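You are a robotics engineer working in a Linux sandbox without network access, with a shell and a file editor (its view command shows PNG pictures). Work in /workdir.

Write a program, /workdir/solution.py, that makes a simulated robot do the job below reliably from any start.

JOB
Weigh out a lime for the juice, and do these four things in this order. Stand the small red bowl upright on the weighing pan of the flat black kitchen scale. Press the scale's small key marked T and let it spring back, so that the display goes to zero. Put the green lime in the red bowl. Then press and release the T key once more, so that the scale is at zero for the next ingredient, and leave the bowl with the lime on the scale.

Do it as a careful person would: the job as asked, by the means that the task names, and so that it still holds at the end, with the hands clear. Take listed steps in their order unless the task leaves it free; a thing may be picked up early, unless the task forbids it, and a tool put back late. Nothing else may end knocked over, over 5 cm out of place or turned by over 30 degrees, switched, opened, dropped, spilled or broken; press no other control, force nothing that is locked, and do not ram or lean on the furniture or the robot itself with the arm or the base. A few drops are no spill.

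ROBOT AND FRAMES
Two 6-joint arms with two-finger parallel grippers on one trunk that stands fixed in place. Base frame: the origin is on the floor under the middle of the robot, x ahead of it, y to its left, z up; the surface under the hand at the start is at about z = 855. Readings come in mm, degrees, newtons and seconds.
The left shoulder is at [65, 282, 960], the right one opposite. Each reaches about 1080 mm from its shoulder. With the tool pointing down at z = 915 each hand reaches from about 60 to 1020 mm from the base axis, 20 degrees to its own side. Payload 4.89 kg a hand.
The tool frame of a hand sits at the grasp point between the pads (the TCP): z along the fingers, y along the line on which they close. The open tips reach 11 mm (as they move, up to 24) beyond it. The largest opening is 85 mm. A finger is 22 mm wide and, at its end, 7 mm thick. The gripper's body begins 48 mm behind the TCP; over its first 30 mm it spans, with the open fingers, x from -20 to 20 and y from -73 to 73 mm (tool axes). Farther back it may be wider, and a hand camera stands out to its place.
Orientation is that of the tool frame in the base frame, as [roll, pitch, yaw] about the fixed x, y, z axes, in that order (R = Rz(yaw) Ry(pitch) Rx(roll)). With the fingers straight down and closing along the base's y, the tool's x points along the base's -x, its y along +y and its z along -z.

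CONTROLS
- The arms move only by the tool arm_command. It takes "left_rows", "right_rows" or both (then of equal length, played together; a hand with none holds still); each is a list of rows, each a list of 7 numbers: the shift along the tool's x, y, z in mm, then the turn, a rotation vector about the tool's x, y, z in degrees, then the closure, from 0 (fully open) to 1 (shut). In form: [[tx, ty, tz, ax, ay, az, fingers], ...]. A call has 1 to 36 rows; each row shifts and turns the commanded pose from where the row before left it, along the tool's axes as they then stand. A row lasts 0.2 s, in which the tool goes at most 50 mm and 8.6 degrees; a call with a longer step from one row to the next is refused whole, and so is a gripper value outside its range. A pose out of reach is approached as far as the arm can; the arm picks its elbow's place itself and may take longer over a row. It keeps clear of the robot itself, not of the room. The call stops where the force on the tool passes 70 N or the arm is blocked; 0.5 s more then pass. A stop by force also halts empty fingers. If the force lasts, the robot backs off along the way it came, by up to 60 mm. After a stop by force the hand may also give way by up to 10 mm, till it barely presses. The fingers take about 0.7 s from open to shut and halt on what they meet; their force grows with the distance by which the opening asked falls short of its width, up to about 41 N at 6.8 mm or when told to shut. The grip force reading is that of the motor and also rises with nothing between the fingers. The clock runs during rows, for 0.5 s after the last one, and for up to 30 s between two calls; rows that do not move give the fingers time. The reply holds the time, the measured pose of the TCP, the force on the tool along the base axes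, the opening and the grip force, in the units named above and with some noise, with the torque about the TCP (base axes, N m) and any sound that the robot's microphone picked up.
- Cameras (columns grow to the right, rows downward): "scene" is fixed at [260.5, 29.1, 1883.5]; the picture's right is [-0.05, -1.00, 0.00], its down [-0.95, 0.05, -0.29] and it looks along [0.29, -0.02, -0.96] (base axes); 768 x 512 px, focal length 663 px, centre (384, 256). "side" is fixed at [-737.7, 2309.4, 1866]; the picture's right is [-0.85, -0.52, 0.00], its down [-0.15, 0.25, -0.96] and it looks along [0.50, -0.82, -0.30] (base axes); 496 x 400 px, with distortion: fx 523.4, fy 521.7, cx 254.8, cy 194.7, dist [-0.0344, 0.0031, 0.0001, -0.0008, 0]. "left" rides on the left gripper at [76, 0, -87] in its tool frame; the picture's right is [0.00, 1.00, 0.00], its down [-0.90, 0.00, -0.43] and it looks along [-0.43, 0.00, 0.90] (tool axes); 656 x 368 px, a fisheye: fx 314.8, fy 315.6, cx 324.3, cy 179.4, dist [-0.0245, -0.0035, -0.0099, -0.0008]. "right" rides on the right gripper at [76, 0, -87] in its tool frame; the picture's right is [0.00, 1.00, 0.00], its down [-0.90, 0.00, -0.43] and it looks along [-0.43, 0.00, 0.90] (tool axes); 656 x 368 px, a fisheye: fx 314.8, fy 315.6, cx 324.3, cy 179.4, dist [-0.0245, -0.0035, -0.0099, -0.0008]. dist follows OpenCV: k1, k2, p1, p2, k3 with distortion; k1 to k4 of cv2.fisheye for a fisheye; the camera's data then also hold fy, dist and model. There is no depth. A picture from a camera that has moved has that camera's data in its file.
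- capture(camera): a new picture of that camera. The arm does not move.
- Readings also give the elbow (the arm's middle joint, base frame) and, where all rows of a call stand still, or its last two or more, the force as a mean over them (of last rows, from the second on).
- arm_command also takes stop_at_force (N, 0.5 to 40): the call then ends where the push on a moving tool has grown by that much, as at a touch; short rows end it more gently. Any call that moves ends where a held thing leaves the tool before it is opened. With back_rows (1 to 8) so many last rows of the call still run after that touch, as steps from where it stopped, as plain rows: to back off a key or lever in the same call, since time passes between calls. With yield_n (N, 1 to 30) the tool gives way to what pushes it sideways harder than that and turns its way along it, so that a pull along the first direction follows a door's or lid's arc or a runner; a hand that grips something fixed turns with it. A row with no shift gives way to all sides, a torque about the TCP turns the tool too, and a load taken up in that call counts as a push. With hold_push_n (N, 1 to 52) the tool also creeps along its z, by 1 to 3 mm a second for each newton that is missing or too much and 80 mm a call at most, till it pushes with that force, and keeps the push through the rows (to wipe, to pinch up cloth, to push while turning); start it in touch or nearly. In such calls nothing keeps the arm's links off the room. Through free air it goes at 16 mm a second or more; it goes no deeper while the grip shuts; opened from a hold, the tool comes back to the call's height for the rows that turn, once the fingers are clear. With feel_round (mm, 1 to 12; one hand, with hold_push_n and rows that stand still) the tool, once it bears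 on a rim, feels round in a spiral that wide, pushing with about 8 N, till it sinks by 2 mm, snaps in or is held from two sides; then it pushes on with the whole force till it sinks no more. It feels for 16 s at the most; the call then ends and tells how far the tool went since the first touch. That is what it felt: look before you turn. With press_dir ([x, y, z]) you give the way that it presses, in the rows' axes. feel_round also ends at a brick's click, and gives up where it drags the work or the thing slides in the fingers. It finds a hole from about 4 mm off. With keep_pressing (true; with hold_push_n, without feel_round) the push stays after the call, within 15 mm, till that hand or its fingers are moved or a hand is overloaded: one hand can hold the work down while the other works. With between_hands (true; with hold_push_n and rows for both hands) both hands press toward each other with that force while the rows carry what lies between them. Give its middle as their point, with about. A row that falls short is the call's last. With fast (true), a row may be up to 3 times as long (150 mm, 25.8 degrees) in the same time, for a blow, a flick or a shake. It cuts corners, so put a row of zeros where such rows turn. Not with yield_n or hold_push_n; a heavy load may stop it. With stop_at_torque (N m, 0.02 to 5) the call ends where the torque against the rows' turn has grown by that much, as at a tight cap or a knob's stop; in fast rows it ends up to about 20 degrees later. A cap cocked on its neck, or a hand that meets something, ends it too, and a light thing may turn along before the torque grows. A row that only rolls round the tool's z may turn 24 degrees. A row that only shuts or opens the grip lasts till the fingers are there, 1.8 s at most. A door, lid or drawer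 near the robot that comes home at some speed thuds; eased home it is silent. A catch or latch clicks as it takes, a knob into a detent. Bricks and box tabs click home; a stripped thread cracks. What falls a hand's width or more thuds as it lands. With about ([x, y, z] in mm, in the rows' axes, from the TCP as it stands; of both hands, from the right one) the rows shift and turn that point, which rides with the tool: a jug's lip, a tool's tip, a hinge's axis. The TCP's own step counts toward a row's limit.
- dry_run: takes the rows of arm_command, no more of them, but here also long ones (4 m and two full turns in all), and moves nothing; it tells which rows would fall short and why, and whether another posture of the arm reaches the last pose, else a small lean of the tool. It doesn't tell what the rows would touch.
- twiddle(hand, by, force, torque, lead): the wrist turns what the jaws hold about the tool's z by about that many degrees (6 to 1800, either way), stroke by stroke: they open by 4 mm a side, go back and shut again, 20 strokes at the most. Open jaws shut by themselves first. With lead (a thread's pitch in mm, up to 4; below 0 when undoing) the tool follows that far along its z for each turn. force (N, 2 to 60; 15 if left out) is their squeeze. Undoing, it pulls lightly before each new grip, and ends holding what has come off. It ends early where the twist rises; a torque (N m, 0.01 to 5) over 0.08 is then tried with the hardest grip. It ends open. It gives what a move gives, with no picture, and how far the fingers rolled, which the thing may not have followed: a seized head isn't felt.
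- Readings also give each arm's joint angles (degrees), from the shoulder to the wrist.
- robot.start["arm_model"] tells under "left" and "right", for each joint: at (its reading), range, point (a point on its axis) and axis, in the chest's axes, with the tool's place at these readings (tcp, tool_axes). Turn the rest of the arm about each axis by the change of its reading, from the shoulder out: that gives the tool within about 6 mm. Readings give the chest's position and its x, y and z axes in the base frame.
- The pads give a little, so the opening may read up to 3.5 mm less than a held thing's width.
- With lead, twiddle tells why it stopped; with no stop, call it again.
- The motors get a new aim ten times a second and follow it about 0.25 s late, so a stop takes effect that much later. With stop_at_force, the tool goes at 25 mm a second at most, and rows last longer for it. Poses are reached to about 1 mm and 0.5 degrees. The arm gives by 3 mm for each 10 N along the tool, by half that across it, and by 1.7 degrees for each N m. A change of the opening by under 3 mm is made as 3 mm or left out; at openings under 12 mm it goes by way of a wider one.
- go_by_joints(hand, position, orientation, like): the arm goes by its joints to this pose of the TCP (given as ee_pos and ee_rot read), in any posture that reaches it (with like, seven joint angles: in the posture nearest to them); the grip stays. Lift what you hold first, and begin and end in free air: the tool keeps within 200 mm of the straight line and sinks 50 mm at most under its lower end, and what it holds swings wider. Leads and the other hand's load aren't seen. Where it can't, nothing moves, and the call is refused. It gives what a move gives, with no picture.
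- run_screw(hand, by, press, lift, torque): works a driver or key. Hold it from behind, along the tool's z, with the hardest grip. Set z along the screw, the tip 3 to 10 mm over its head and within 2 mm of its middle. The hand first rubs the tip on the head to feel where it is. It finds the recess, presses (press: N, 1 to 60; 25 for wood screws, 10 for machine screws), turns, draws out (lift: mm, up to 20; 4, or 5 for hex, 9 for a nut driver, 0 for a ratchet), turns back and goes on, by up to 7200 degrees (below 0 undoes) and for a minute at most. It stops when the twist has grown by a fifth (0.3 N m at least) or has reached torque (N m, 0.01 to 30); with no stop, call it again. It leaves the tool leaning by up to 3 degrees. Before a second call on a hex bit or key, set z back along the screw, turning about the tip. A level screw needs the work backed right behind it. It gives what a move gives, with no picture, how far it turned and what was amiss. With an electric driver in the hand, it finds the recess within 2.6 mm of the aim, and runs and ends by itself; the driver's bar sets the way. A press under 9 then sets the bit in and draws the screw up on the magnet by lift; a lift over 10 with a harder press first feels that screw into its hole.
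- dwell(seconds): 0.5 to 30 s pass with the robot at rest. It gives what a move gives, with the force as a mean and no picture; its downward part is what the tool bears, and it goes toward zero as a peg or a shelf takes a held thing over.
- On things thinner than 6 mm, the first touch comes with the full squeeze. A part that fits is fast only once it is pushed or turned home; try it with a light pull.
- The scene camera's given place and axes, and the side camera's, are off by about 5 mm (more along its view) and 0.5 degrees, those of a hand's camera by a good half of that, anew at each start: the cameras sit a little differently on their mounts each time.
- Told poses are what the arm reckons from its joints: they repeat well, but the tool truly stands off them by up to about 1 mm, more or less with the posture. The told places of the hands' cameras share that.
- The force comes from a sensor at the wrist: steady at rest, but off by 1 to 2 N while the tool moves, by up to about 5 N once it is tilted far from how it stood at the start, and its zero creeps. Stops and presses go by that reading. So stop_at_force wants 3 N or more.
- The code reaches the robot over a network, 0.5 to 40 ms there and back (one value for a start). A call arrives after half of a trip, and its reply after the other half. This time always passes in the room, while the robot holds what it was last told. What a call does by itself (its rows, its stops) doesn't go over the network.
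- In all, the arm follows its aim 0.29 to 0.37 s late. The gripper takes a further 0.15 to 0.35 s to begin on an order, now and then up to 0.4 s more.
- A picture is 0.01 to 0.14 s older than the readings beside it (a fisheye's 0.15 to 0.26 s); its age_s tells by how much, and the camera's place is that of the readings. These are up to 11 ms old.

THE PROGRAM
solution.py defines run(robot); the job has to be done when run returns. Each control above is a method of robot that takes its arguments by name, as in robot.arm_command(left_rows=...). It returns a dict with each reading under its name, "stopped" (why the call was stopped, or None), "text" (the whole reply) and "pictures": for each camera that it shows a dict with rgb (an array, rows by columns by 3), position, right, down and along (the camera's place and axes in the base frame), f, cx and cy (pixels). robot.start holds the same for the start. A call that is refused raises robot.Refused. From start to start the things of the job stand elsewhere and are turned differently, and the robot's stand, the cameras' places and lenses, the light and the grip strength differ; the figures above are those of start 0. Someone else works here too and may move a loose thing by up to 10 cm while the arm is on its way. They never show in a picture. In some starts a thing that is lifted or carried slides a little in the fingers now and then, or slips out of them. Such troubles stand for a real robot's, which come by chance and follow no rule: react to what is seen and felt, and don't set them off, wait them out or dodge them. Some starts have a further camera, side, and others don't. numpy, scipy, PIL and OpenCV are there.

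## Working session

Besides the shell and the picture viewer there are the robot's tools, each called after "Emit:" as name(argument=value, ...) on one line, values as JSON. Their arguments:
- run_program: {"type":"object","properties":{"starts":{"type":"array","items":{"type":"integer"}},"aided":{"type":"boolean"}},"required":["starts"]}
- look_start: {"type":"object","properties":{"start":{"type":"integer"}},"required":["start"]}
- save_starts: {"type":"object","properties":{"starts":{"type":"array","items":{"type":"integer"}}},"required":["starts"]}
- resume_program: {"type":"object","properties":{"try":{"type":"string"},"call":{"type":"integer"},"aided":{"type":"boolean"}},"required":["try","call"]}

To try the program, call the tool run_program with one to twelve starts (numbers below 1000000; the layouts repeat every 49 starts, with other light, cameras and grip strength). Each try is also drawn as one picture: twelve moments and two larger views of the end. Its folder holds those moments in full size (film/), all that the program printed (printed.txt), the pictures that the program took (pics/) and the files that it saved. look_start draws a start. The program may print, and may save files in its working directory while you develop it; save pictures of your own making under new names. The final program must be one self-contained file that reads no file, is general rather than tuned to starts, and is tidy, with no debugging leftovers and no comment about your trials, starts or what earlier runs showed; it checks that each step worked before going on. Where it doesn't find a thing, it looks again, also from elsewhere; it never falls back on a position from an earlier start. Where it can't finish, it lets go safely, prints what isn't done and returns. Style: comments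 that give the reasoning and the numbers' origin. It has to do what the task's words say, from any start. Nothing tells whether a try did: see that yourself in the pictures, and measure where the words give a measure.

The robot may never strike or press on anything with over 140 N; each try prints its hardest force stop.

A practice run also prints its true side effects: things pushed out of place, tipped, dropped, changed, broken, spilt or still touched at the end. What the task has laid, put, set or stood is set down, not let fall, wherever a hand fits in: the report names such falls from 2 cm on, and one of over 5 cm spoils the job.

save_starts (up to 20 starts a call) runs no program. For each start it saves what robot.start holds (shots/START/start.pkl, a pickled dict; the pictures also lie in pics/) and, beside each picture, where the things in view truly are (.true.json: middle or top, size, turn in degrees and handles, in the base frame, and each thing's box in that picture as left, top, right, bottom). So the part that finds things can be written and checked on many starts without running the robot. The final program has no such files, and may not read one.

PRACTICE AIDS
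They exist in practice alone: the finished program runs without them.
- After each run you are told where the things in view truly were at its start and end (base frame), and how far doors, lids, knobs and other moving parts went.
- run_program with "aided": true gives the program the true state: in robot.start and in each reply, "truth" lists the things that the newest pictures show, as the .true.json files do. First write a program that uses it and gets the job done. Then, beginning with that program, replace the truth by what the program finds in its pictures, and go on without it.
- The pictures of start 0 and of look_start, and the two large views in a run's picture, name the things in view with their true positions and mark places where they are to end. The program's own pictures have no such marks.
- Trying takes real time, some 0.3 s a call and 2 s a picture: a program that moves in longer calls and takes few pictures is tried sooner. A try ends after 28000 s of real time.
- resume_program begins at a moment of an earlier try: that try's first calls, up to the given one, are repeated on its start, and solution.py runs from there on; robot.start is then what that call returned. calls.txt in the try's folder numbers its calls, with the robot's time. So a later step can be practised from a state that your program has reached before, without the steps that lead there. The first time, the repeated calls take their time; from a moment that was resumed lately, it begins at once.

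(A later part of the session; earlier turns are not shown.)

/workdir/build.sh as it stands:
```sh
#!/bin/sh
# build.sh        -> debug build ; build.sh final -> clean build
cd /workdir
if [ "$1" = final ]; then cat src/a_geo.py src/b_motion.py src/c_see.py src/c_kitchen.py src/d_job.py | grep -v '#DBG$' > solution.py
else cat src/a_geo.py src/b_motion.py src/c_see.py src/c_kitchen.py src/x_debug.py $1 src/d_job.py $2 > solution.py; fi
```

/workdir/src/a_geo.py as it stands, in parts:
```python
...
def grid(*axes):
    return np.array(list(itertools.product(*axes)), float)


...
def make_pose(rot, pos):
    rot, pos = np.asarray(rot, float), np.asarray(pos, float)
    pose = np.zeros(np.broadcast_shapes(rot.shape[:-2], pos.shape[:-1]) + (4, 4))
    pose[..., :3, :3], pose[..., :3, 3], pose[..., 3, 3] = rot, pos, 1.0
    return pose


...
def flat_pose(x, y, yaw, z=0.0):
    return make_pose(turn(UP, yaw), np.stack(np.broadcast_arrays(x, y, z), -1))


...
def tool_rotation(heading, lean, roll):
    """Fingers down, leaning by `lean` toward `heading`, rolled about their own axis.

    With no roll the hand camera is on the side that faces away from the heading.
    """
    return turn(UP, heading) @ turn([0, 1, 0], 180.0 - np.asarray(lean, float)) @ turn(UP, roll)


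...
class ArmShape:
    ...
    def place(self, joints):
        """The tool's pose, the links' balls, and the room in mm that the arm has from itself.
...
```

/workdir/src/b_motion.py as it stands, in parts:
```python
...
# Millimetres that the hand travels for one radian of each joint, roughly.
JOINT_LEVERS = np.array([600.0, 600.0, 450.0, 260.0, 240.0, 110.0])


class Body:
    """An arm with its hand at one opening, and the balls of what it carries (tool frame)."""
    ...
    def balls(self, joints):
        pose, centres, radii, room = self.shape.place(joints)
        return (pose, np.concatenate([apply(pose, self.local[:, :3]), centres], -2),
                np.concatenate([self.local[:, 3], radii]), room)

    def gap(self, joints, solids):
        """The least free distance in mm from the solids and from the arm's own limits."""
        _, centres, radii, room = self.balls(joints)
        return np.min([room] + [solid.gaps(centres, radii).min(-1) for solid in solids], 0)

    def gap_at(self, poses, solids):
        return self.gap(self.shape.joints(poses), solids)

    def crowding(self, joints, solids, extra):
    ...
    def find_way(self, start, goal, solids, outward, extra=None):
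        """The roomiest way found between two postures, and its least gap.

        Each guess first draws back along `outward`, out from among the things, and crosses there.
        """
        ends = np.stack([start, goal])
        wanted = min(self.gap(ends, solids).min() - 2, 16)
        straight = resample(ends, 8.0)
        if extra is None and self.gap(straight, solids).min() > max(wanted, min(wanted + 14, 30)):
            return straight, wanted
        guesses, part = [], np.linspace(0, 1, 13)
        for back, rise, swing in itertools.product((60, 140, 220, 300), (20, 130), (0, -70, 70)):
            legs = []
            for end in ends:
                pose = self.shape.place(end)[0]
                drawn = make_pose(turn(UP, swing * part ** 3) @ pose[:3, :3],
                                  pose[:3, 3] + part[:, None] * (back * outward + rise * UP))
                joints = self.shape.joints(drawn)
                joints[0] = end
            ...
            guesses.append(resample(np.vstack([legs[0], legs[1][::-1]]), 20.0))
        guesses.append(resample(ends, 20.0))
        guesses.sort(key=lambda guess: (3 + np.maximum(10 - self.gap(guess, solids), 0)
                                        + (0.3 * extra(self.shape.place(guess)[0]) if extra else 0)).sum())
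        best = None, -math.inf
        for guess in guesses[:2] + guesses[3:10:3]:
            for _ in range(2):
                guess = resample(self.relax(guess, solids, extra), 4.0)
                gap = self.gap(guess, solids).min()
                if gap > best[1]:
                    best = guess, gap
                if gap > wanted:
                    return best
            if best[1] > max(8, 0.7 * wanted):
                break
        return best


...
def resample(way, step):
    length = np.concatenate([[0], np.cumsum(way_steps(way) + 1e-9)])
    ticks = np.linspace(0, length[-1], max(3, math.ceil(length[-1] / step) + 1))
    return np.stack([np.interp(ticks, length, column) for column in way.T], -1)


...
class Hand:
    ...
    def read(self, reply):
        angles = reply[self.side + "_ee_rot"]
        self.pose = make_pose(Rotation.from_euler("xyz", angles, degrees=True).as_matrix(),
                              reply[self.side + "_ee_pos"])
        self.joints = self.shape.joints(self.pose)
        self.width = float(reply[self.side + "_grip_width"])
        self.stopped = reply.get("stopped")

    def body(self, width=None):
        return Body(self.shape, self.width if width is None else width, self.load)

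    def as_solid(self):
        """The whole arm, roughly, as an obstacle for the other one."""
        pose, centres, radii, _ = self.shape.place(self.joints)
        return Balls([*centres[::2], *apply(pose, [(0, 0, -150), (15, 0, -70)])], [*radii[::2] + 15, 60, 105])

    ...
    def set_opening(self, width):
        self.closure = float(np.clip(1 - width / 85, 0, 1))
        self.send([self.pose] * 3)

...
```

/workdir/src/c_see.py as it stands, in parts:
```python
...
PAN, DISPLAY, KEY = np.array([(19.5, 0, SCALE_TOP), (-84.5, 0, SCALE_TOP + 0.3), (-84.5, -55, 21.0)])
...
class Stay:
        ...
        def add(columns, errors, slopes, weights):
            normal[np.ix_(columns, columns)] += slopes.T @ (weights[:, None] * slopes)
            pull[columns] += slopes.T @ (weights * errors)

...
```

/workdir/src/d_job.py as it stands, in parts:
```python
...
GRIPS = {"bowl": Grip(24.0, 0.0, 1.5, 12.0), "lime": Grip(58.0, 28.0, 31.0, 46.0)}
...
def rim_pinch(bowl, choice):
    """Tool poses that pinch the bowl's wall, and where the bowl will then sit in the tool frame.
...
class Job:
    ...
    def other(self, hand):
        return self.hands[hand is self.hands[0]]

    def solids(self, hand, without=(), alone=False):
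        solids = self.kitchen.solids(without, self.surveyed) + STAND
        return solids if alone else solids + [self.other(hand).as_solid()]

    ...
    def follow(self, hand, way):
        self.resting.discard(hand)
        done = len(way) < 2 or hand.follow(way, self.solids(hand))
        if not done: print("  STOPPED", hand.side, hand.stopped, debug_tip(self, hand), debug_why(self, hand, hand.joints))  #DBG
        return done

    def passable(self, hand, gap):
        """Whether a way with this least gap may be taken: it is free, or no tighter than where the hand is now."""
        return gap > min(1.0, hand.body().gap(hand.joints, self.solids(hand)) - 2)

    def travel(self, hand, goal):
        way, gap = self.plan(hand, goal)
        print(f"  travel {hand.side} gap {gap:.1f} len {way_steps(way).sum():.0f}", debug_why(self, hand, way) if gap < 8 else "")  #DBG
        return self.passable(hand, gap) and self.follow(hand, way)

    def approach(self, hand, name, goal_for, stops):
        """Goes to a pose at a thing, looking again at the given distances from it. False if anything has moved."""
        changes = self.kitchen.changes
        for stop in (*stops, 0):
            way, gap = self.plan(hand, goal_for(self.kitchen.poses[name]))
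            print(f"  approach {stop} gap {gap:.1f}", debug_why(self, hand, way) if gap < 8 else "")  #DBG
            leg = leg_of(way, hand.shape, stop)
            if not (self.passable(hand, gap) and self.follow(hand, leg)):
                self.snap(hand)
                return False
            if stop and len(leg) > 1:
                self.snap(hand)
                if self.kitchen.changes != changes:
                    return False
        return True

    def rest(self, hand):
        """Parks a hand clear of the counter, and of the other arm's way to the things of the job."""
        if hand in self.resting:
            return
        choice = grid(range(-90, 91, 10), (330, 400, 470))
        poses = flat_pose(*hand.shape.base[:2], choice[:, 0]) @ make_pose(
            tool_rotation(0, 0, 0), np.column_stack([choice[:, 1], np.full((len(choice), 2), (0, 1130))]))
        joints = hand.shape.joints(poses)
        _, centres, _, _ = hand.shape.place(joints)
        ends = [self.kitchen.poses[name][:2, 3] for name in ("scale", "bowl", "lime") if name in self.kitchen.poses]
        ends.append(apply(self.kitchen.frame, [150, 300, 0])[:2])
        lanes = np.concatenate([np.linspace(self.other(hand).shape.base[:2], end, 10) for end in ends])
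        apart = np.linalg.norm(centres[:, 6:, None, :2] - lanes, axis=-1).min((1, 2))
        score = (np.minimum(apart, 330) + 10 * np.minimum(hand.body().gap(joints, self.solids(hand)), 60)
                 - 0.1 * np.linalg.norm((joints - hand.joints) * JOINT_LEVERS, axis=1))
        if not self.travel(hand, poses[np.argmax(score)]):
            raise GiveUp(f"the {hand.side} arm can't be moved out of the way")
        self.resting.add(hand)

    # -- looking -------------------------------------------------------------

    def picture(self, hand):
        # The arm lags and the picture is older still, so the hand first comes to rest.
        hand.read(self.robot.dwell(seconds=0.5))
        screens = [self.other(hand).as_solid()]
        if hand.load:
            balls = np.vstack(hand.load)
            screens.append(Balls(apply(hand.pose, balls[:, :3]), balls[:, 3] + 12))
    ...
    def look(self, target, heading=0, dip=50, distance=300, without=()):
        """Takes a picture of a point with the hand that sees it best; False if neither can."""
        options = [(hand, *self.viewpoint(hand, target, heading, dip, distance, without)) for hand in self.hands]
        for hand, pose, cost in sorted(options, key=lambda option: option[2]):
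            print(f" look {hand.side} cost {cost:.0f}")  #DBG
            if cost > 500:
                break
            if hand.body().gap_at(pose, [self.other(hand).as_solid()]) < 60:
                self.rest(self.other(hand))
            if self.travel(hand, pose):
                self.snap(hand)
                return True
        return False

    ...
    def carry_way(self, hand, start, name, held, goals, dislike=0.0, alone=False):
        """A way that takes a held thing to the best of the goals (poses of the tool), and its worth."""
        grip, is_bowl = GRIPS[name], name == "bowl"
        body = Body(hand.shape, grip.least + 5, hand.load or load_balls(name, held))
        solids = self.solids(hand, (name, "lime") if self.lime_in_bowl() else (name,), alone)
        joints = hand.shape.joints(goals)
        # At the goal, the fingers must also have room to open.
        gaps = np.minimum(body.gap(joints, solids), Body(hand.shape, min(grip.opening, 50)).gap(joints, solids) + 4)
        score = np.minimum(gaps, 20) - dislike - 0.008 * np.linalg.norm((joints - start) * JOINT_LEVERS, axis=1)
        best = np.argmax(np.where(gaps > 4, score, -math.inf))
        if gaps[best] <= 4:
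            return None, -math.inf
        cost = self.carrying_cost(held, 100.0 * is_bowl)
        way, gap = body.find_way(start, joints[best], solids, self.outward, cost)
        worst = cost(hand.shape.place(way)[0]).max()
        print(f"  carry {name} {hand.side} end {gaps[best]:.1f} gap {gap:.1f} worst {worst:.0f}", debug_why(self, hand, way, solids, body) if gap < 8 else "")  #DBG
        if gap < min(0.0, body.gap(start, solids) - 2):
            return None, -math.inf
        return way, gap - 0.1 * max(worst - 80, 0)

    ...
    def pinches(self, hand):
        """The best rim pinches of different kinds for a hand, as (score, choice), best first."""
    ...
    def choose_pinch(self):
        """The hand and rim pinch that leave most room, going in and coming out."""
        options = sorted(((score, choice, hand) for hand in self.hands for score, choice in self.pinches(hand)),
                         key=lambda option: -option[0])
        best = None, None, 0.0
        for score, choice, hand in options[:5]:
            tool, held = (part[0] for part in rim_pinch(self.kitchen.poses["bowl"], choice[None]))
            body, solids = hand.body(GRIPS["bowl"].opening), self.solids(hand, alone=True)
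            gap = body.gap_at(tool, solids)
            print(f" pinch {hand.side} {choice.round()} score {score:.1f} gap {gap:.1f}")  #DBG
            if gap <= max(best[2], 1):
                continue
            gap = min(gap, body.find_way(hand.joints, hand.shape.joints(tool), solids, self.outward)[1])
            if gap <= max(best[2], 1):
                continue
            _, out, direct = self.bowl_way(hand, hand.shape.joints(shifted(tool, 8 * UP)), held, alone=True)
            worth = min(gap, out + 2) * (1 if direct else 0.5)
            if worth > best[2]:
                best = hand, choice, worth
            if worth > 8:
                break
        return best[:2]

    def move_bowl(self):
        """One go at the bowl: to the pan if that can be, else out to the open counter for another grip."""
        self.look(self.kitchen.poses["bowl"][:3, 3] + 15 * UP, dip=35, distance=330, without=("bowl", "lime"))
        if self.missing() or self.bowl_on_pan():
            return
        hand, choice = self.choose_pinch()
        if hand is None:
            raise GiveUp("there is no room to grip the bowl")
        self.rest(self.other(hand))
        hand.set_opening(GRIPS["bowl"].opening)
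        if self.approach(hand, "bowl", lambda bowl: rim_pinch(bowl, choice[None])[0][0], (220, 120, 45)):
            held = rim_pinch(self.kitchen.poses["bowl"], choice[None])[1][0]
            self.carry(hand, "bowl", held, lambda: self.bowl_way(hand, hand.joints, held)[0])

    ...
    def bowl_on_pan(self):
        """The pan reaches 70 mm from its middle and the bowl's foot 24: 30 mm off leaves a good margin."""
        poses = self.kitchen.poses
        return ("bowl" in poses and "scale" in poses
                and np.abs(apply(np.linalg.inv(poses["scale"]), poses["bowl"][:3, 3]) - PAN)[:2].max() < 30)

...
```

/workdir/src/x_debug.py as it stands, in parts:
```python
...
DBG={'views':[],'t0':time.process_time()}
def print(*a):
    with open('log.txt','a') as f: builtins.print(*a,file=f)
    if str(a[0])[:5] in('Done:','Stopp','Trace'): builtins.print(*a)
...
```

```bash
cd /workdir; for s in 111 137; do echo == $s; grep -v "   see" runs/017_start$s/log.txt | cut -c1-200; done
```

```text
== 111
frame [546.   2.] 0.2
 look left cost 4
  travel left gap 16.0 len 232 
 look right cost 4
  travel right gap 16.0 len 188 
 look left cost 7
  travel left gap 52.9 len 646 
STEP stand the bowl on the pan
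 look left cost 35
  travel left gap 16.0 len 621 
 pinch left [253.  62.  47.   1.   9.] score 14.2 gap 11.0
  carry bowl left end 28.0 gap 7.0 worst 37 Post#20 7 at 0/376 ball arm34 K[ 43. 632. 176.]
  travel right gap 16.0 len 526 
  approach 220 gap 11.0 
  approach 120 gap 10.8 
  approach 45 gap 10.3 
  approach 0 gap 10.1 
  gripped bowl 5.5
  carry bowl left end 28.0 gap 4.4 worst 34 Box#1 4 at 0/362 ball hand[ 11. -52.  65.] K[288. 696.  34.]
  carry bowl left end 28.0 gap 22.6 worst 6 
  set down: holds True 5.1
  felt True foot 17.34316982988946
STEP see the scale
 look right cost 8
  travel left gap 16.0 len 1050 
  travel right gap 16.0 len 424 
STEP zero the scale with the bowl on it
 best right 22.4
  approach 50 gap 19.0 
  approach 0 gap 19.0 
  pressed True -1.6999999999999318
  after press [-103.8  -51.1   72. ] 0.0 Box#6 31 at 0/1 ball arm32 K[-105.  -51.  340.]
STEP see the scale
 look right cost 6
  travel right gap 16.0 len 174 
STEP stand the bowl on the pan
 look right cost 7
  travel right gap 16.0 len 223 
 pinch left [136.  62.   0.   1.   7.] score 21.2 gap 20.9
  carry bowl left end 28.0 gap 14.0 worst 2 
  travel right gap 16.0 len 474 
  approach 220 gap 17.8 
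  approach 120 gap 20.9 
  approach 45 gap 20.9 
  approach 0 gap 20.9 
  gripped bowl 2.9
  carry bowl left end 28.0 gap 13.2 worst 2 
  carry bowl left end 28.0 gap 12.7 worst 2 
  set down: holds True 2.9
  felt True foot 17.28816666225009
STEP see the scale
 look right cost 9
  travel left gap 16.0 len 1001 
  travel right gap 16.0 len 514 
STEP put the lime in the bowl
 look right cost 7
  travel right gap 16.0 len 264 
 best right 22.1
  approach 60 gap 11.4 
  approach 0 gap 11.4 
  gripped lime 36.5
  carry lime right end 28.5 gap 19.8 worst 7 
  carry lime right end 28.5 gap 30.2 worst 7 
  set down: holds True 36.5
  felt True foot 23.65175681864696
STEP see the scale
 look right cost 7
  travel right gap 21.4 len 293 
STEP zero the scale with the lime on it
 best right 22.5
  approach 50 gap 19.0 
  approach 0 gap 19.0 
  pressed True -1.7000000000000455
  after press [-104.2  -50.8   71.8] 0.0 Box#6 32 at 0/1 ball arm32 K[-104.  -50.  340.]
STEP see the scale
 look right cost 6
  travel right gap 16.0 len 173 
Done: the bowl with the lime is on the scale, and the display reads 0 g.
cpu 28 {'stand the bowl on the pan': 2, 'see the scale': 5, 'poor picture': 0, 'zero the scale with the bowl on it': 1, 'press with bowl': 1, 'put the lime in the bowl': 1, 'zero the scale with the li
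== 137
frame [ 389. -389.] -45.0
 look left cost 5
  travel right gap -51.9 len 1249 Box#1 -52 at 0/314 ball hand[ -6. -68. -40.] K[-97. 188. 302.]
  travel left gap 16.0 len 374 
 look left cost 17
  travel left gap -54.6 len 449 Balls#4 -55 at 113/114 ball arm15 K[-503.  357.  398.]
 look right cost 28
  travel left gap 16.0 len 474 
  travel right gap 16.0 len 424 
 look left cost 5
  travel left gap 16.0 len 345 
STEP stand the bowl on the pan
 look left cost 18
  travel left gap 16.0 len 379 
 pinch left [178.  41.  38.   1.   5.] score 4.2 gap 5.3
  carry bowl left end 37.5 gap 5.3 worst 7 Post#16 5 at 0/229 ball hand[-49. -13. -84.] K[ 53. 674.  76.]
 pinch right [253.  62. -16.   1.   9.] score 2.3 gap -150.1
 pinch right [151.  62.  40.   1.  11.] score 1.8 gap -59.9
 pinch right [ 88.  62. -33.  -1.   9.] score 1.6 gap -57.2
 pinch right [256.  61. -24.  -1.   8.] score 0.7 gap -223.3
  travel right gap 16.0 len 425 
  approach 220 gap 5.3 Post#16 5 at 203/204 ball hand[-49. -13. -84.] K[ 53. 674.  68.]
  approach 120 gap 5.3 Post#16 5 at 203/204 ball hand[-49. -13. -84.] K[ 53. 674.  68.]
  approach 45 gap 4.9 Post#16 5 at 147/148 ball hand[-49. -13. -84.] K[ 52. 675.  68.]
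  approach 0 gap 4.8 Post#16 5 at 31/32 ball hand[-49. -13. -84.] K[ 51. 675.  68.]
  gripped bowl 2.7
  carry bowl left end 37.5 gap 4.8 worst 7 Post#16 5 at 0/225 ball hand[-49. -13. -84.] K[ 51. 675.  76.]
  carry bowl left end 37.5 gap 22.7 worst 2 
  set down: holds True 2.7
  felt True foot 0.5421883657297712
STEP stand the bowl on the pan
 look right cost 10
  travel left gap 16.0 len 818 
  travel right gap -14.3 len 715 Balls#24 -14 at 179/180 ball arm32 K[-379.  611.  369.]
 look left cost 10
  travel left gap 16.0 len 424 
 pinch left [141.  62.   0.  -1.  10.] score 22.2 gap 20.5
  carry bowl left end 37.5 gap 20.0 worst 0 
  approach 220 gap 20.5 
  approach 120 gap 20.5 
STEP stand the bowl on the pan
 look left cost 6
  travel left gap 16.0 len 115 
 pinch left [141.  62.   0.  -1.  10.] score 22.2 gap 20.5
  carry bowl left end 37.5 gap 20.0 worst 0 
  approach 220 gap 20.5 
  approach 120 gap 20.5 
  approach 45 gap 20.5 
  approach 0 gap 20.5 
  gripped bowl 5.3
  carry bowl left end 37.5 gap 19.1 worst 0 
  carry bowl left end 37.5 gap 18.8 worst 0 
  set down: holds True 5.3
  felt True foot 1.1609667086925128
STEP stand the bowl on the pan
 look left cost 7
  travel left gap 16.0 len 263 
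 pinch right [186.  62.   0.  -1.  10.] score 22.2 gap 20.7
  carry bowl right end 28.0 gap 16.4 worst 48 
  travel left gap 16.0 len 379 
  approach 220 gap 20.4 
  approach 120 gap 20.4 
  approach 45 gap 20.4 
  approach 0 gap 20.4 
  gripped bowl 6.0
  carry bowl right end 28.0 gap 16.0 worst 48 
  carry bowl right end 28.0 gap 28.0 worst 2 
  set down: holds True 6.0
  felt True foot 18.344693160284464
STEP see the scale
 look right cost 11
  travel right gap 35.3 len 726 
STEP zero the scale with the bowl on it
 best right 22.3
  approach 50 gap 19.0 
  approach 0 gap 19.0 
  pressed True -1.8999999999999773
  after press [-104.3  -55.9   72.2] 0.0 Box#6 28 at 0/1 ball arm32 K[-106.  -56.  340.]
STEP see the scale
 look right cost 7
  travel right gap 27.8 len 207 
STEP put the lime in the bowl
 look right cost 11
  travel right gap 33.9 len 803 
 best right 22.0
  approach 60 gap 12.2 
  approach 0 gap 12.3 
  gripped lime 36.0
  carry lime right end 30.9 gap 20.0 worst 7 
  carry lime right end 30.9 gap 27.9 worst 7 
  set down: holds True 36.0
  felt True foot 23.10373021090561
STEP see the scale
 look right cost 8
  travel right gap 23.2 len 390 
STEP zero the scale with the lime on it
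 best right 22.3
  approach 50 gap 19.0 
  approach 0 gap 19.0 
  pressed True -2.0
  after press [-104.6  -55.9   72.3] 0.0 Box#6 28 at 0/1 ball arm32 K[-106.  -56.  340.]
STEP see the scale
 look right cost 7
  travel right gap 28.5 len 207 
Done: the bowl with the lime is on the scale, and the display reads 0 g.
cpu 35 {'stand the bowl on the pan': 4, 'see the scale': 4, 'poor picture': 0, 'zero the scale with the bowl on it': 1, 'press with bowl': 1, 'put the lime in the bowl': 1, 'zero the scale with the li
```

```bash
cd /workdir && for s in 136 122; do echo == $s; grep -v "   see" runs/017_start$s/log.txt | cut -c1-200; done
```

```text
== 136
frame [548.  -0.] -0.0
 look right cost 8
  travel right gap 16.0 len 705 
 look right cost 7
  travel right gap 52.4 len 681 
 look left cost 6
  travel left gap 16.0 len 424 
STEP stand the bowl on the pan
 look left cost 35
  travel left gap 16.0 len 621 
 pinch left [252.  62.  48.   1.   9.] score 12.6 gap 9.7
  carry bowl left end 28.0 gap 8.3 worst 39 
  travel right gap 16.0 len 520 
  approach 220 gap 9.7 
  approach 120 gap 9.5 
  approach 45 gap 9.8 
  approach 0 gap 10.0 
  gripped bowl 7.3
  carry bowl left end 28.0 gap 8.2 worst 39 
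  carry bowl left end 28.0 gap 28.0 worst 5 
  set down: holds True 7.3
  felt True foot 17.77403157708943
STEP see the scale
 look right cost 8
  travel left gap 16.0 len 1051 
  travel right gap 16.0 len 429 
STEP zero the scale with the bowl on it
 best right 22.4
  approach 50 gap 19.0 
  approach 0 gap 19.0 
  pressed True -2.5
  after press [-103.3  -54.1   72.8] 0.0 Box#6 28 at 0/1 ball arm32 K[-103.  -54.  341.]
STEP see the scale
 look right cost 6
  travel right gap 27.8 len 137 
STEP put the lime in the bowl
 look right cost 7
  travel right gap 16.0 len 236 
 best right 22.1
  approach 60 gap 11.5 
  approach 0 gap 11.6 
  gripped lime 36.3
  carry lime right end 31.4 gap 19.8 worst 7 
  carry lime right end 31.4 gap 29.7 worst 7 
  set down: holds True 36.3
  felt True foot 23.31942896492876
STEP see the scale
 look right cost 7
  travel right gap 20.6 len 291 
STEP zero the scale with the lime on it
 best right 22.5
  approach 50 gap 19.0 
  approach 0 gap 19.0 
  pressed True -3.2000000000000455
  after press [-104.1  -53.5   73.6] 0.0 Box#6 29 at 0/1 ball arm32 K[-104.  -53.  342.]
STEP see the scale
 look right cost 6
  travel right gap 29.1 len 135 
Done: the bowl with the lime is on the scale, and the display reads 0 g.
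cpu 18 {'stand the bowl on the pan': 1, 'see the scale': 4, 'poor picture': 0, 'zero the scale with the bowl on it': 1, 'press with bowl': 1, 'put the lime in the bowl': 1, 'zero the scale with the li
== 122
frame [385. 387.] 45.2
 look right cost 7
  travel left gap -55.2 len 1293 Box#1 -55 at 0/325 ball hand[ -6.  68. -40.] K[-94. 382. 337.]
  travel right gap -63.3 len 654 Balls#4 -63 at 164/165 ball arm28 K[-388.  351.  477.]
 look left cost 15
  travel right gap 16.0 len 227 
  travel left gap 16.0 len 557 
 look right cost 5
  travel right gap 16.0 len 352 
 look right cost 30
  travel left gap 16.0 len 482 
  travel right gap -25.9 len 1535 Balls#4 -26 at 385/386 ball arm17 K[-502.  354.  439.]
 look left cost 48
  travel right gap 16.0 len 352 
  travel left gap 16.0 len 391 
 look right cost 20
  travel left gap 16.0 len 392 
  travel right gap -96.1 len 929 Balls#4 -96 at 233/234 ball arm16 K[-471.  220.  391.]
 look left cost 26
  travel left gap 16.0 len 402 
 look left cost 6
  travel left gap 16.0 len 456 
 look left cost 46
  travel left gap -2.2 len 2826 Box#1 -2 at 408/708 ball arm32 K[-180.  537.  759.]
 look right cost 58
  travel left gap 16.0 len 378 
  travel right gap -107.6 len 939 Balls#4 -108 at 235/236 ball arm16 K[-468.  210.  347.]
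 look right cost 5
  travel right gap 16.0 len 350 
 look left cost 37
  travel right gap 16.0 len 340 
  travel left gap -2.1 len 2815 Box#1 -2 at 437/706 ball arm32 K[-180.  537.  715.]
 look right cost 1171
 look right cost 6
  travel right gap 16.0 len 444 
STEP stand the bowl on the pan
 look left cost 44
  travel right gap 16.0 len 423 
  travel left gap 52.4 len 1840 
 pinch left [295.  62.  36.   1.   5.] score 18.6 gap 15.0
  carry bowl left end 28.0 gap -80.7 worst 139 Post#12 -81 at 134/495 ball hand[  0. -12. -10.] K[ 68. 447. 189.]
  carry bowl left end 21.4 gap 16.6 worst 3 
 pinch left [268.  40.  12.   1.   6.] score 17.0 gap 15.1
  carry bowl left end 25.6 gap 15.1 worst 40 
  approach 220 gap 15.1 
  approach 120 gap 15.2 
  approach 45 gap 15.2 
  approach 0 gap 16.2 
  gripped bowl 4.8
  carry bowl left end 25.9 gap 15.5 worst 34 
  carry bowl left end 25.8 gap 25.8 worst 7 
  set down: holds True 4.8
  felt True foot 17.62787656464343
STEP see the scale
 look left cost 8
  travel left gap 20.8 len 446 
STEP zero the scale with the bowl on it
 best left 22.4
  approach 50 gap 19.0 
  approach 0 gap 19.0 
  pressed True -2.400000000000091
  after press [-101.6  -55.8   72.4] 0.0 Box#6 28 at 0/1 ball arm32 K[-103.  -55.  340.]
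STEP see the scale
 look left cost 6
  travel left gap 28.0 len 188 
STEP put the lime in the bowl
 look left cost 8
  travel left gap 16.0 len 386 
 best left 19.8
  approach 60 gap 11.2 
  approach 0 gap 11.2 
  gripped lime 35.5
  carry lime left end 31.4 gap 18.8 worst 7 
  carry lime left end 31.4 gap 30.7 worst 7 
  set down: holds True 35.5
  felt True foot 23.346410071498553
STEP see the scale
 look left cost 7
  travel left gap 27.0 len 252 
STEP zero the scale with the lime on it
 best left 22.4
  approach 50 gap 19.0 
  approach 0 gap 19.0 
  pressed True -2.2999999999999545
  after press [-101.6  -55.9   72.2] 0.0 Box#6 27 at 0/1 ball arm32 K[-102.  -55.  340.]
STEP see the scale
 look left cost 6
  travel left gap 27.1 len 190 
Done: the bowl with the lime is on the scale, and the display reads 0 g.
cpu 44 {'stand the bowl on the pan': 1, 'see the scale': 4, 'poor picture': 0, 'zero the scale with the bowl on it': 1, 'press with bowl': 1, 'put the lime in the bowl': 1, 'zero the scale with the li
```

```bash
cd /workdir && echo == 122; grep "   see" runs/017_start122/log.txt | cut -c1-200 | head -20;  echo == 137; grep "   see\|STEP" runs/017_start137/log.txt | cut -c1-200 | head -40; echo == 111;  grep "   see\|STEP" runs/017_start111/log.txt | cut -c1-200 | sed -n 12,34p
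```

```text
== 122
   see 1 l BL218,164 BO359,402 HO226,439 LI124,-81 Z None ch 0 c 1
   see 1 r bl68,444 bo209,681 ho76,719 LI-27,198 SC-18,0 Z None ch 0 c 1
   see 1 l BL68,444 BO209,683 ho76,719 LI-27,198 SC-18,0 Z None ch 0 c 1
   see 1 r bl68,444 bo209,682 ho76,719 LI-27,198 SC-18,0 Z None ch 0 c 1
   see 2 l BL68,444 bo209,683 BR187,561 HO76,719 LI-26,198 SC-18,-1 Z None ch 0 c 1
   see 3 r BL69,444 bo210,683 br188,561 ho77,719 LI-26,198 SC-18,-1 Z None ch 0 c 1
   see 4 l BL69,444 bo209,683 br187,561 HO76,719 LI-26,198 sc-18,-1 Z None ch 0 c 1
   see 5 l BL69,444 bo209,683 br186,561 ho76,719 LI-26,198 SC-18,0 Z None ch 0 c 1
   see 6 l BL69,444 bo209,683 br187,561 ho76,719 LI-26,198 SC-17,-1 Z None ch 0 c 1
   see 7 r bl69,444 bo210,683 br187,561 ho76,719 LI-26,198 SC-17,-1 Z None ch 0 c 1
   see 8 r bl69,444 bo209,683 br187,561 ho76,719 li-26,198 SC-17,-1 Z None ch 0 c 2
   see 9 l bl69,444 BO210,681 BR197,564 HO77,719 li-26,198 sc-17,-1 Z None ch 0 c 2
   see 10 l bl69,444 bo210,681 br197,564 ho78,719 li-26,198 sc-17,-1 Z None ch 0 c 2
   see 11 l bl70,444 BO211,681 br197,564 HO78,719 li-26,198 sc-17,-1 Z None ch 0 c 2
   see 12 l bl70,444 BO210,680 BR199,564 ho78,719 li-26,197 sc-17,-1 Z None ch 0 c 2
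   see 13 l bl70,444 br199,564 ho77,719 LI-25,198 sc-17,-1 Z None ch 0 c 3
   see 14 l bl70,444 br199,564 ho77,719 li-26,198 SC-17,-1 Z True ch 0 c 3
   see 15 l bl70,445 BO0,0 br199,564 ho77,719 LI-25,198 SC-17,-1 Z False ch 0 c 3
   see 16 l BL70,445 BO0,0 br199,564 ho77,719 LI-25,198 SC-17,-1 Z False ch 0 c 2
   see 17 l bl70,445 bo0,0 br199,564 ho77,719 LI-25,198 SC-17,-1 Z False ch 0 c 2
== 137
   see 1 l BL217,167 LI178,3 Z None ch 0 c 0
   see 1 r BL64,444 LI23,284 SC-21,0 Z None ch 0 c 3
   see 1 l BL65,444 LI24,284 sc-21,0 Z None ch 0 c 2
   see 1 r BL65,444 HO74,720 LI24,284 sc-20,0 Z None ch 0 c 3
   see 2 l BL65,443 BO176,649 HO73,719 LI23,283 SC-21,0 Z None ch 0 c 1
   see 3 r BL65,444 bo177,650 ho73,720 LI23,283 SC-20,0 Z None ch 0 c 3
   see 4 l BL65,444 BO177,649 BR194,562 HO73,719 JU136,937 LI23,283 sc-21,0 Z None ch 0 c 1
STEP stand the bowl on the pan
   see 5 l BL65,444 BO177,649 BR196,562 HO73,719 ju137,937 li24,283 sc-20,0 Z None ch 0 c 1
   see 6 l bl65,445 BO176,650 BR193,564 ho71,720 ju135,938 li23,284 sc-20,0 Z None ch 0 c 1
   see 7 l bl64,445 BO175,650 BR191,564 ho71,720 ju135,938 li23,284 sc-20,1 Z None ch 0 c 1
   see 8 l bl64,445 BR191,564 ho71,720 ju135,938 li23,284 sc-20,1 Z None ch 0 c 1
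   see 9 l BL65,445 BR191,564 ho71,720 ju135,938 li23,284 sc-20,1 Z None ch 0 c 1
   see 10 l BL65,445 BO-36,611 BR191,564 ho71,720 ju135,938 li23,284 sc-20,1 Z None ch 0 c 1
STEP stand the bowl on the pan
   see 11 l BL65,445 BO-36,611 BR191,564 HO71,720 ju134,938 LI23,284 sc-20,1 Z None ch 0 c 1
   see 12 l BL65,445 BO-36,611 br191,564 HO71,720 li23,284 sc-20,0 Z None ch 1 c 1
STEP stand the bowl on the pan
   see 13 l BL65,445 BO-36,611 BR192,564 HO71,720 LI23,284 sc-20,1 Z None ch 1 c 1
   see 14 l BL65,445 BO-36,611 br192,564 HO71,721 li23,284 sc-20,1 Z None ch 1 c 1
   see 15 l bl65,444 BO-36,610 BR192,564 HO71,720 li23,284 sc-20,0 Z None ch 1 c 1
   see 16 l bl65,444 BR192,564 HO72,720 li23,284 sc-20,0 Z None ch 1 c 1
   see 17 l bl65,444 br192,564 HO72,720 li23,284 sc-20,0 Z None ch 1 c 1
   see 18 l bl65,444 BO-64,683 br192,564 HO72,720 li23,284 sc-20,0 Z None ch 1 c 1
STEP stand the bowl on the pan
   see 19 l BL65,444 BO-64,683 br192,564 HO72,720 JU94,903 LI23,284 sc-20,0 Z None ch 1 c 1
   see 20 r bl65,444 bo-64,683 br192,564 ho72,720 ju94,903 LI23,284 sc-20,0 Z None ch 1 c 1
   see 21 r bl65,444 BO-64,683 br192,564 ho72,720 JU95,903 li23,284 sc-20,0 Z None ch 1 c 1
   see 22 r bl65,444 BO-64,683 br192,564 HO72,720 JU95,903 li24,284 sc-20,0 Z None ch 1 c 1
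   see 23 r bl65,444 br192,564 ho72,720 ju95,902 LI24,284 sc-19,0 Z None ch 1 c 1
   see 24 r bl65,444 br192,564 ho72,720 ju95,902 li24,284 sc-18,0 Z None ch 1 c 1
   see 25 r bl65,444 BO0,2 br192,564 ho72,720 ju95,902 li24,284 SC-19,0 Z None ch 1 c 2
STEP see the scale
   see 26 r BL65,444 BO0,1 br192,564 ho72,720 ju95,902 LI24,284 SC-20,-1 Z False ch 1 c 1
STEP zero the scale with the bowl on it
   see 27 r bl65,444 bo0,1 br192,564 ho72,720 ju95,902 LI24,284 SC-20,-1 Z False ch 1 c 1
STEP see the scale
   see 28 r BL65,444 BO0,1 br192,564 ho72,720 ju95,902 LI24,284 SC-20,-1 Z True ch 1 c 1
STEP put the lime in the bowl
   see 29 r BL65,444 BO0,1 br192,564 HO72,720 ju95,902 LI24,284 SC-20,-1 Z None ch 1 c 2
== 111
   see 8 l bl69,449 BO242,696 BR197,568 ho78,724 ju105,908 li-32,187 sc-20,4 Z None ch 0 c 1
   see 9 l bl69,449 br197,568 ho78,724 ju105,908 li-32,187 SC-20,4 Z True ch 0 c 1
   see 10 l bl69,449 br197,568 ho78,724 ju105,908 li-32,187 SC-20,4 Z None ch 0 c 1
   see 11 l bl69,449 BO-1,1 br197,568 ho78,724 ju105,908 li-32,187 SC-20,3 Z False ch 0 c 1
STEP see the scale
   see 12 r BL69,449 BO-1,2 br197,568 ho78,724 ju105,908 LI-32,187 SC-20,4 Z False ch 0 c 1
STEP zero the scale with the bowl on it
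   see 13 r BL69,449 bo-1,2 br197,568 ho78,724 ju105,908 LI-32,187 SC-20,4 Z False ch 0 c 1
STEP see the scale
   see 14 r BL69,449 BO-52,2 br197,568 ho78,724 ju105,908 LI-32,187 SC-20,4 Z True ch 1 c 1
STEP stand the bowl on the pan
   see 15 r BL69,449 BO-52,2 br197,568 ho78,724 ju105,908 LI-32,187 SC-20,4 Z True ch 1 c 1
   see 16 l BL69,449 BO-51,2 br197,568 ho78,724 ju105,908 li-32,187 SC-19,4 Z None ch 1 c 1
   see 17 l bl69,449 BO-51,2 br197,568 ho78,724 ju105,908 li-31,187 SC-19,4 Z True ch 1 c 1
   see 18 l bl69,449 BO-51,2 br197,568 ho78,724 ju105,908 li-31,187 SC-19,4 Z True ch 1 c 1
   see 19 l bl69,449 br197,568 ho78,724 ju105,908 li-31,187 SC-19,4 Z None ch 1 c 1
   see 20 l bl69,449 br197,568 ho78,724 ju105,908 li-31,187 SC-19,4 Z False ch 1 c 1
   see 21 l bl69,449 BO0,4 br198,568 ho78,724 ju105,908 li-31,187 SC-19,4 Z True ch 1 c 1
STEP see the scale
   see 22 r BL69,449 BO0,4 br198,568 ho78,724 ju105,908 LI-31,187 SC-19,4 Z True ch 1 c 1
STEP put the lime in the bowl
   see 23 r BL69,449 BO-1,4 br198,568 HO78,724 ju105,908 LI-31,187 SC-19,4 Z True ch 1 c 1
   see 24 r BL69,449 BO-1,4 br198,568 ho78,724 ju105,908 LI-31,187 SC-19,4 Z None ch 1 c 1
```

View /workdir/runs/017_start137/film.png

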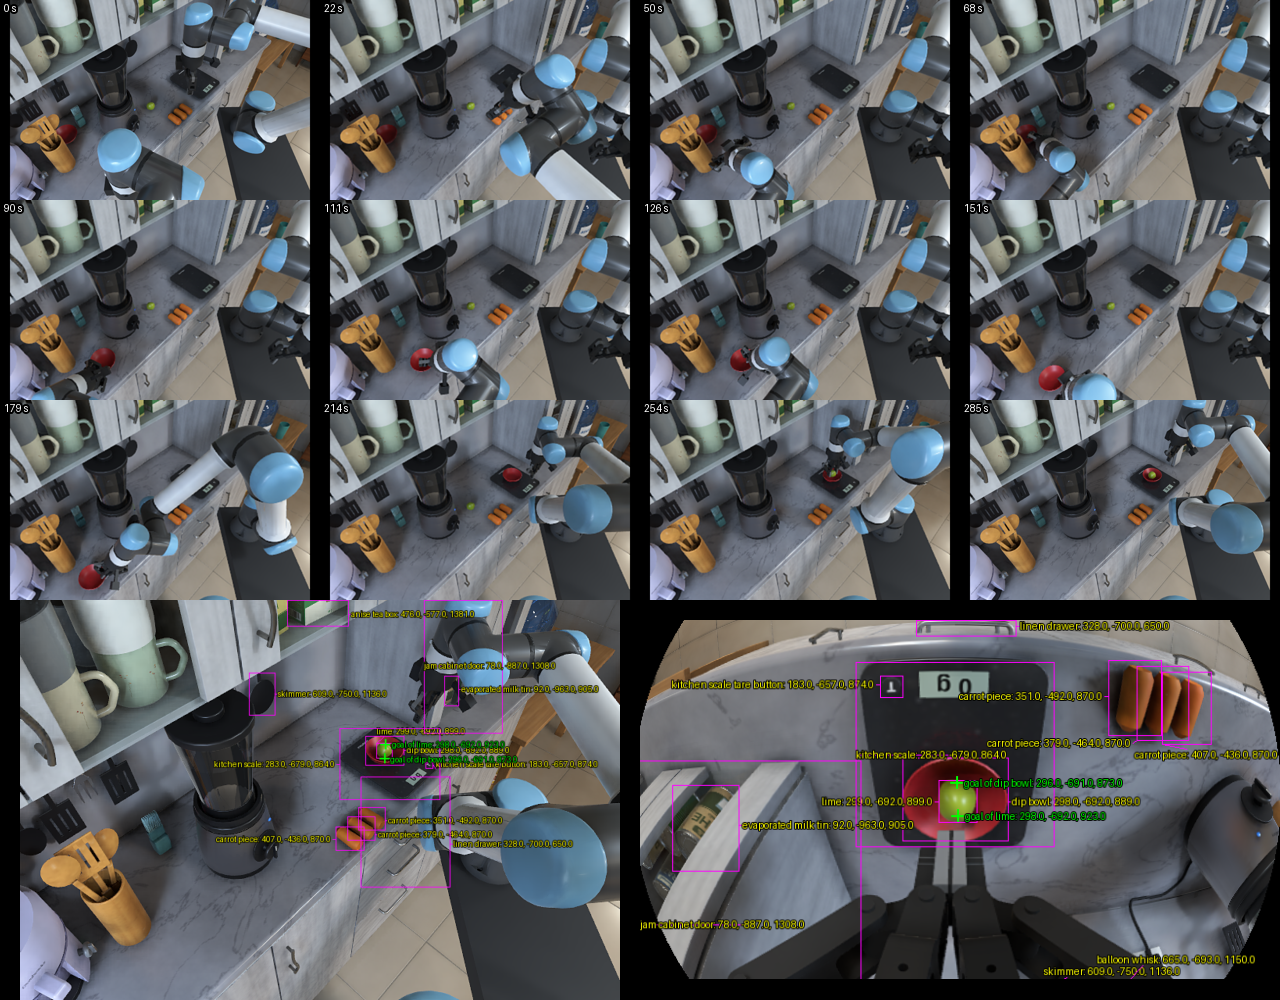

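```bash
cd /workdir && python3 - <<'EOF'
p='/workdir/src/b_motion.py'; s=open(p).read()
s=s.replace('''    def gap(self, joints, solids):
        """The least free distance in mm from the solids and from the arm's own limits."""
        _, centres, radii, room = self.balls(joints)
        return np.min([room] + [solid.gaps(centres, radii).min(-1) for solid in solids], 0)

    def gap_at(self, poses, solids):
        return self.gap(self.shape.joints(poses), solids)
''','''    def gaps(self, joints, solids):
        """The free distances in mm from the arm's own limits and from each of the solids."""
        _, centres, radii, room = self.balls(joints)
        return np.array([room] + [solid.gaps(centres, radii).min(-1) for solid in solids])

    def gap(self, joints, solids):
        return self.gaps(joints, solids).min(0)

    def gap_at(self, poses, solids):
        return self.gap(self.shape.joints(poses), solids)

    def least_gap(self, way, solids):
        """The least gap along a way. Where it starts too near a solid, only getting nearer again counts."""
        gaps = self.gaps(way, solids)
        return (gaps + np.minimum.accumulate(np.maximum(PASSABLE + 2 - gaps, 0), axis=1)).min()
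''')
s=s.replace('''JOINT_LEVERS = np.array([600.0, 600.0, 450.0, 260.0, 240.0, 110.0])
''','''JOINT_LEVERS = np.array([600.0, 600.0, 450.0, 260.0, 240.0, 110.0])
# The least gap of a way that may be taken; the shapes of robot and things hold a few mm to spare.
PASSABLE = 1.0
''')
s=s.replace('''        wanted = min(self.gap(ends, solids).min() - 2, 16)
        straight = resample(ends, 8.0)
        if extra is None and self.gap(straight, solids).min() > max(wanted, min(wanted + 14, 30)):
            return straight, wanted
''','''        wanted = min(self.least_gap(ends, solids) - 2, 16)
        straight = resample(ends, 8.0)
        if extra is None and self.least_gap(straight, solids) > wanted + 14:
            return straight, wanted
''')
s=s.replace("gap = self.gap(guess, solids).min()\n                if gap > best","gap = self.least_gap(guess, solids)\n                if gap > best")
s=s.replace('''    def as_solid(self):
        """The whole arm, roughly, as an obstacle for the other one."""
        pose, centres, radii, _ = self.shape.place(self.joints)
''','''    def as_solid(self, pose=None):
        """The whole arm, as it stands or with the tool at a pose, as a rough obstacle for the other one."""
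        pose, centres, radii, _ = self.shape.place(self.joints if pose is None else self.shape.joints(pose))
''')
open(p,'w').write(s)

p='/workdir/src/d_job.py'; s=open(p).read()
a=s.index("    def passable(self"); b=s.index("    def travel(self")
s=s[:a]+s[b:]
s=s.replace("return self.passable(hand, gap) and self.follow(hand, way)","return gap > PASSABLE and self.follow(hand, way)")
s=s.replace("if not (self.passable(hand, gap) and self.follow(hand, leg)):","if not (gap > PASSABLE and self.follow(hand, leg)):")
s=s.replace("        if gap < min(0.0, body.gap(start, solids) - 2):\n","        if gap < 0:\n")
a=s.index("    def rest(self, hand):"); b=s.index("    # -- looking")
s=s[:a]+'''    def make_room(self, worker, goal):
        """Parks the other hand clear of the counter, of the worker's goal, and of its ways to the things of the job."""
        hand, at_goal = self.other(worker), [worker.as_solid(goal)]
        if hand in self.resting and hand.body().gap(hand.joints, at_goal) > 25:
            return
        choice = grid(range(-120, 121, 10), (330, 400, 470))
        poses = flat_pose(*hand.shape.base[:2], choice[:, 0]) @ make_pose(
            tool_rotation(0, 0, 0), np.column_stack([choice[:, 1], np.full((len(choice), 2), (0, 1130))]))
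        joints = hand.shape.joints(poses)
        _, centres, _, _ = hand.shape.place(joints)
        ends = [self.kitchen.poses[name][:2, 3] for name in ("scale", "bowl", "lime") if name in self.kitchen.poses]
        lanes = np.concatenate([np.linspace(worker.shape.base[:2], end, 10) for end in [*ends, goal[:2, 3]]])
        apart = np.linalg.norm(centres[:, 6:, None, :2] - lanes, axis=-1).min((1, 2))
        score = (np.minimum(apart, 330) + 10 * np.minimum(hand.body().gap(joints, self.solids(hand) + at_goal), 60)
                 - 0.1 * np.linalg.norm((joints - hand.joints) * JOINT_LEVERS, axis=1))
        if self.travel(hand, poses[np.argmax(score)]):
            self.resting.add(hand)

'''+s[b:]
s=s.replace("                self.rest(self.other(hand))\n            if self.travel","                self.make_room(hand, pose)\n            if self.travel")
s=s.replace('''        self.rest(self.other(hand))
        hand.set_opening(GRIPS["bowl"].opening)''','''        self.make_room(hand, rim_pinch(self.kitchen.poses["bowl"], choice[None])[0][0])
        hand.set_opening(GRIPS["bowl"].opening)''')
s=s.replace("        self.rest(self.other(hand))\n","        self.make_room(hand, pose)\n")
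# pinch choice
s=s.replace('''        options = sorted(((score, choice, hand) for hand in self.hands for score, choice in self.pinches(hand)),
                         key=lambda option: -option[0])
        best = None, None, 0.0
        for score, choice, hand in options[:5]:
''','''        # Each hand's best comes before the second best of either: only one may reach the pan.
        options = sorted(((rank, -score, choice, hand) for hand in self.hands
                          for rank, (score, choice) in enumerate(self.pinches(hand))), key=lambda option: option[:2])
        best = None, None, PASSABLE
        for _, _, choice, hand in options:
''')
s=s.replace(''' score {score:.1f} gap {gap:.1f}")  #DBG
            if gap <= max(best[2], 1):''',''' gap {gap:.1f}")  #DBG
            if gap <= best[2]:''')
s=s.replace("            if gap <= max(best[2], 1):","            if gap <= best[2]:")
s=s.replace("            worth = min(gap, out + 2) * (1 if direct else 0.5)\n","            worth = min(gap, out + 2) if direct else min(gap, out + 2, 12) / 2\n")
s=s.replace('''            held = rim_pinch(self.kitchen.poses["bowl"], choice[None])[1][0]
''','''            # The scale is zeroed anew whenever the bowl has been put on it anew.
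            self.tared = None
            held = rim_pinch(self.kitchen.poses["bowl"], choice[None])[1][0]
''')
s=s.replace('''"""The pan reaches 70 mm from its middle and the bowl's foot 24: 30 mm off leaves a good margin."""''','''"""The pan reaches 70 mm from its middle and the bowl's rim 50: up to 20 mm off, all of it is on the pan."""''')
s=s.replace("- PAN)[:2].max() < 30)","- PAN)[:2].max() < 20)")
open(p,'w').write(s)
EOF
grep -n "rest(" src/d_job.py; ./build.sh && python3 -c "import solution" && cat > lg.sh <<'EOF'
#!/bin/sh
# brief log: only what is unusual
for d in "$@"; do echo "== $d"; python3 - "$d" <<'PY'
import sys,re
L=open(sys.argv[1]+'/log.txt').read().split('\n'); out=[]; ch=0
for l in L:
    if l.startswith('STEP'): out.append('| '+{'stand':'BOWL','see':'see','zero':'KEY','put':'LIME','find':'FIND '+l.split()[-1]}[l.split()[1]]); continue
    if l.startswith('   see'):
        c=int(re.search(r' ch (\d+)',l).group(1))
        if c!=ch: out.append('\n'+l+'\n'); ch=c
        continue
    m=re.match(r'  (travel|approach|carry).* gap (-?[\d.]+)',l)
    if m:
        if float(m.group(2))<6: out.append('\n'+l[:170]+'\n')
        continue
    if l.startswith(' look'):
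        if float(l.split()[-1])>100: out.append(l)
        continue
    if l.startswith((' best','  after press','frame','Done')): continue
    l=l.replace('  set down: holds True','hold').replace('  felt True foot ','foot ').replace('  gripped','grip').replace('  pressed True','key')
    l=re.sub(r'(\.\d)\d+',r'\1',l)
    out.append(l[:8] if l.startswith('cpu') else l)
print(re.sub(r'\n\s*\n','\n',' '.join(out)))
PY
done
EOF
chmod +x lg.sh
```

```text
(no output)
```

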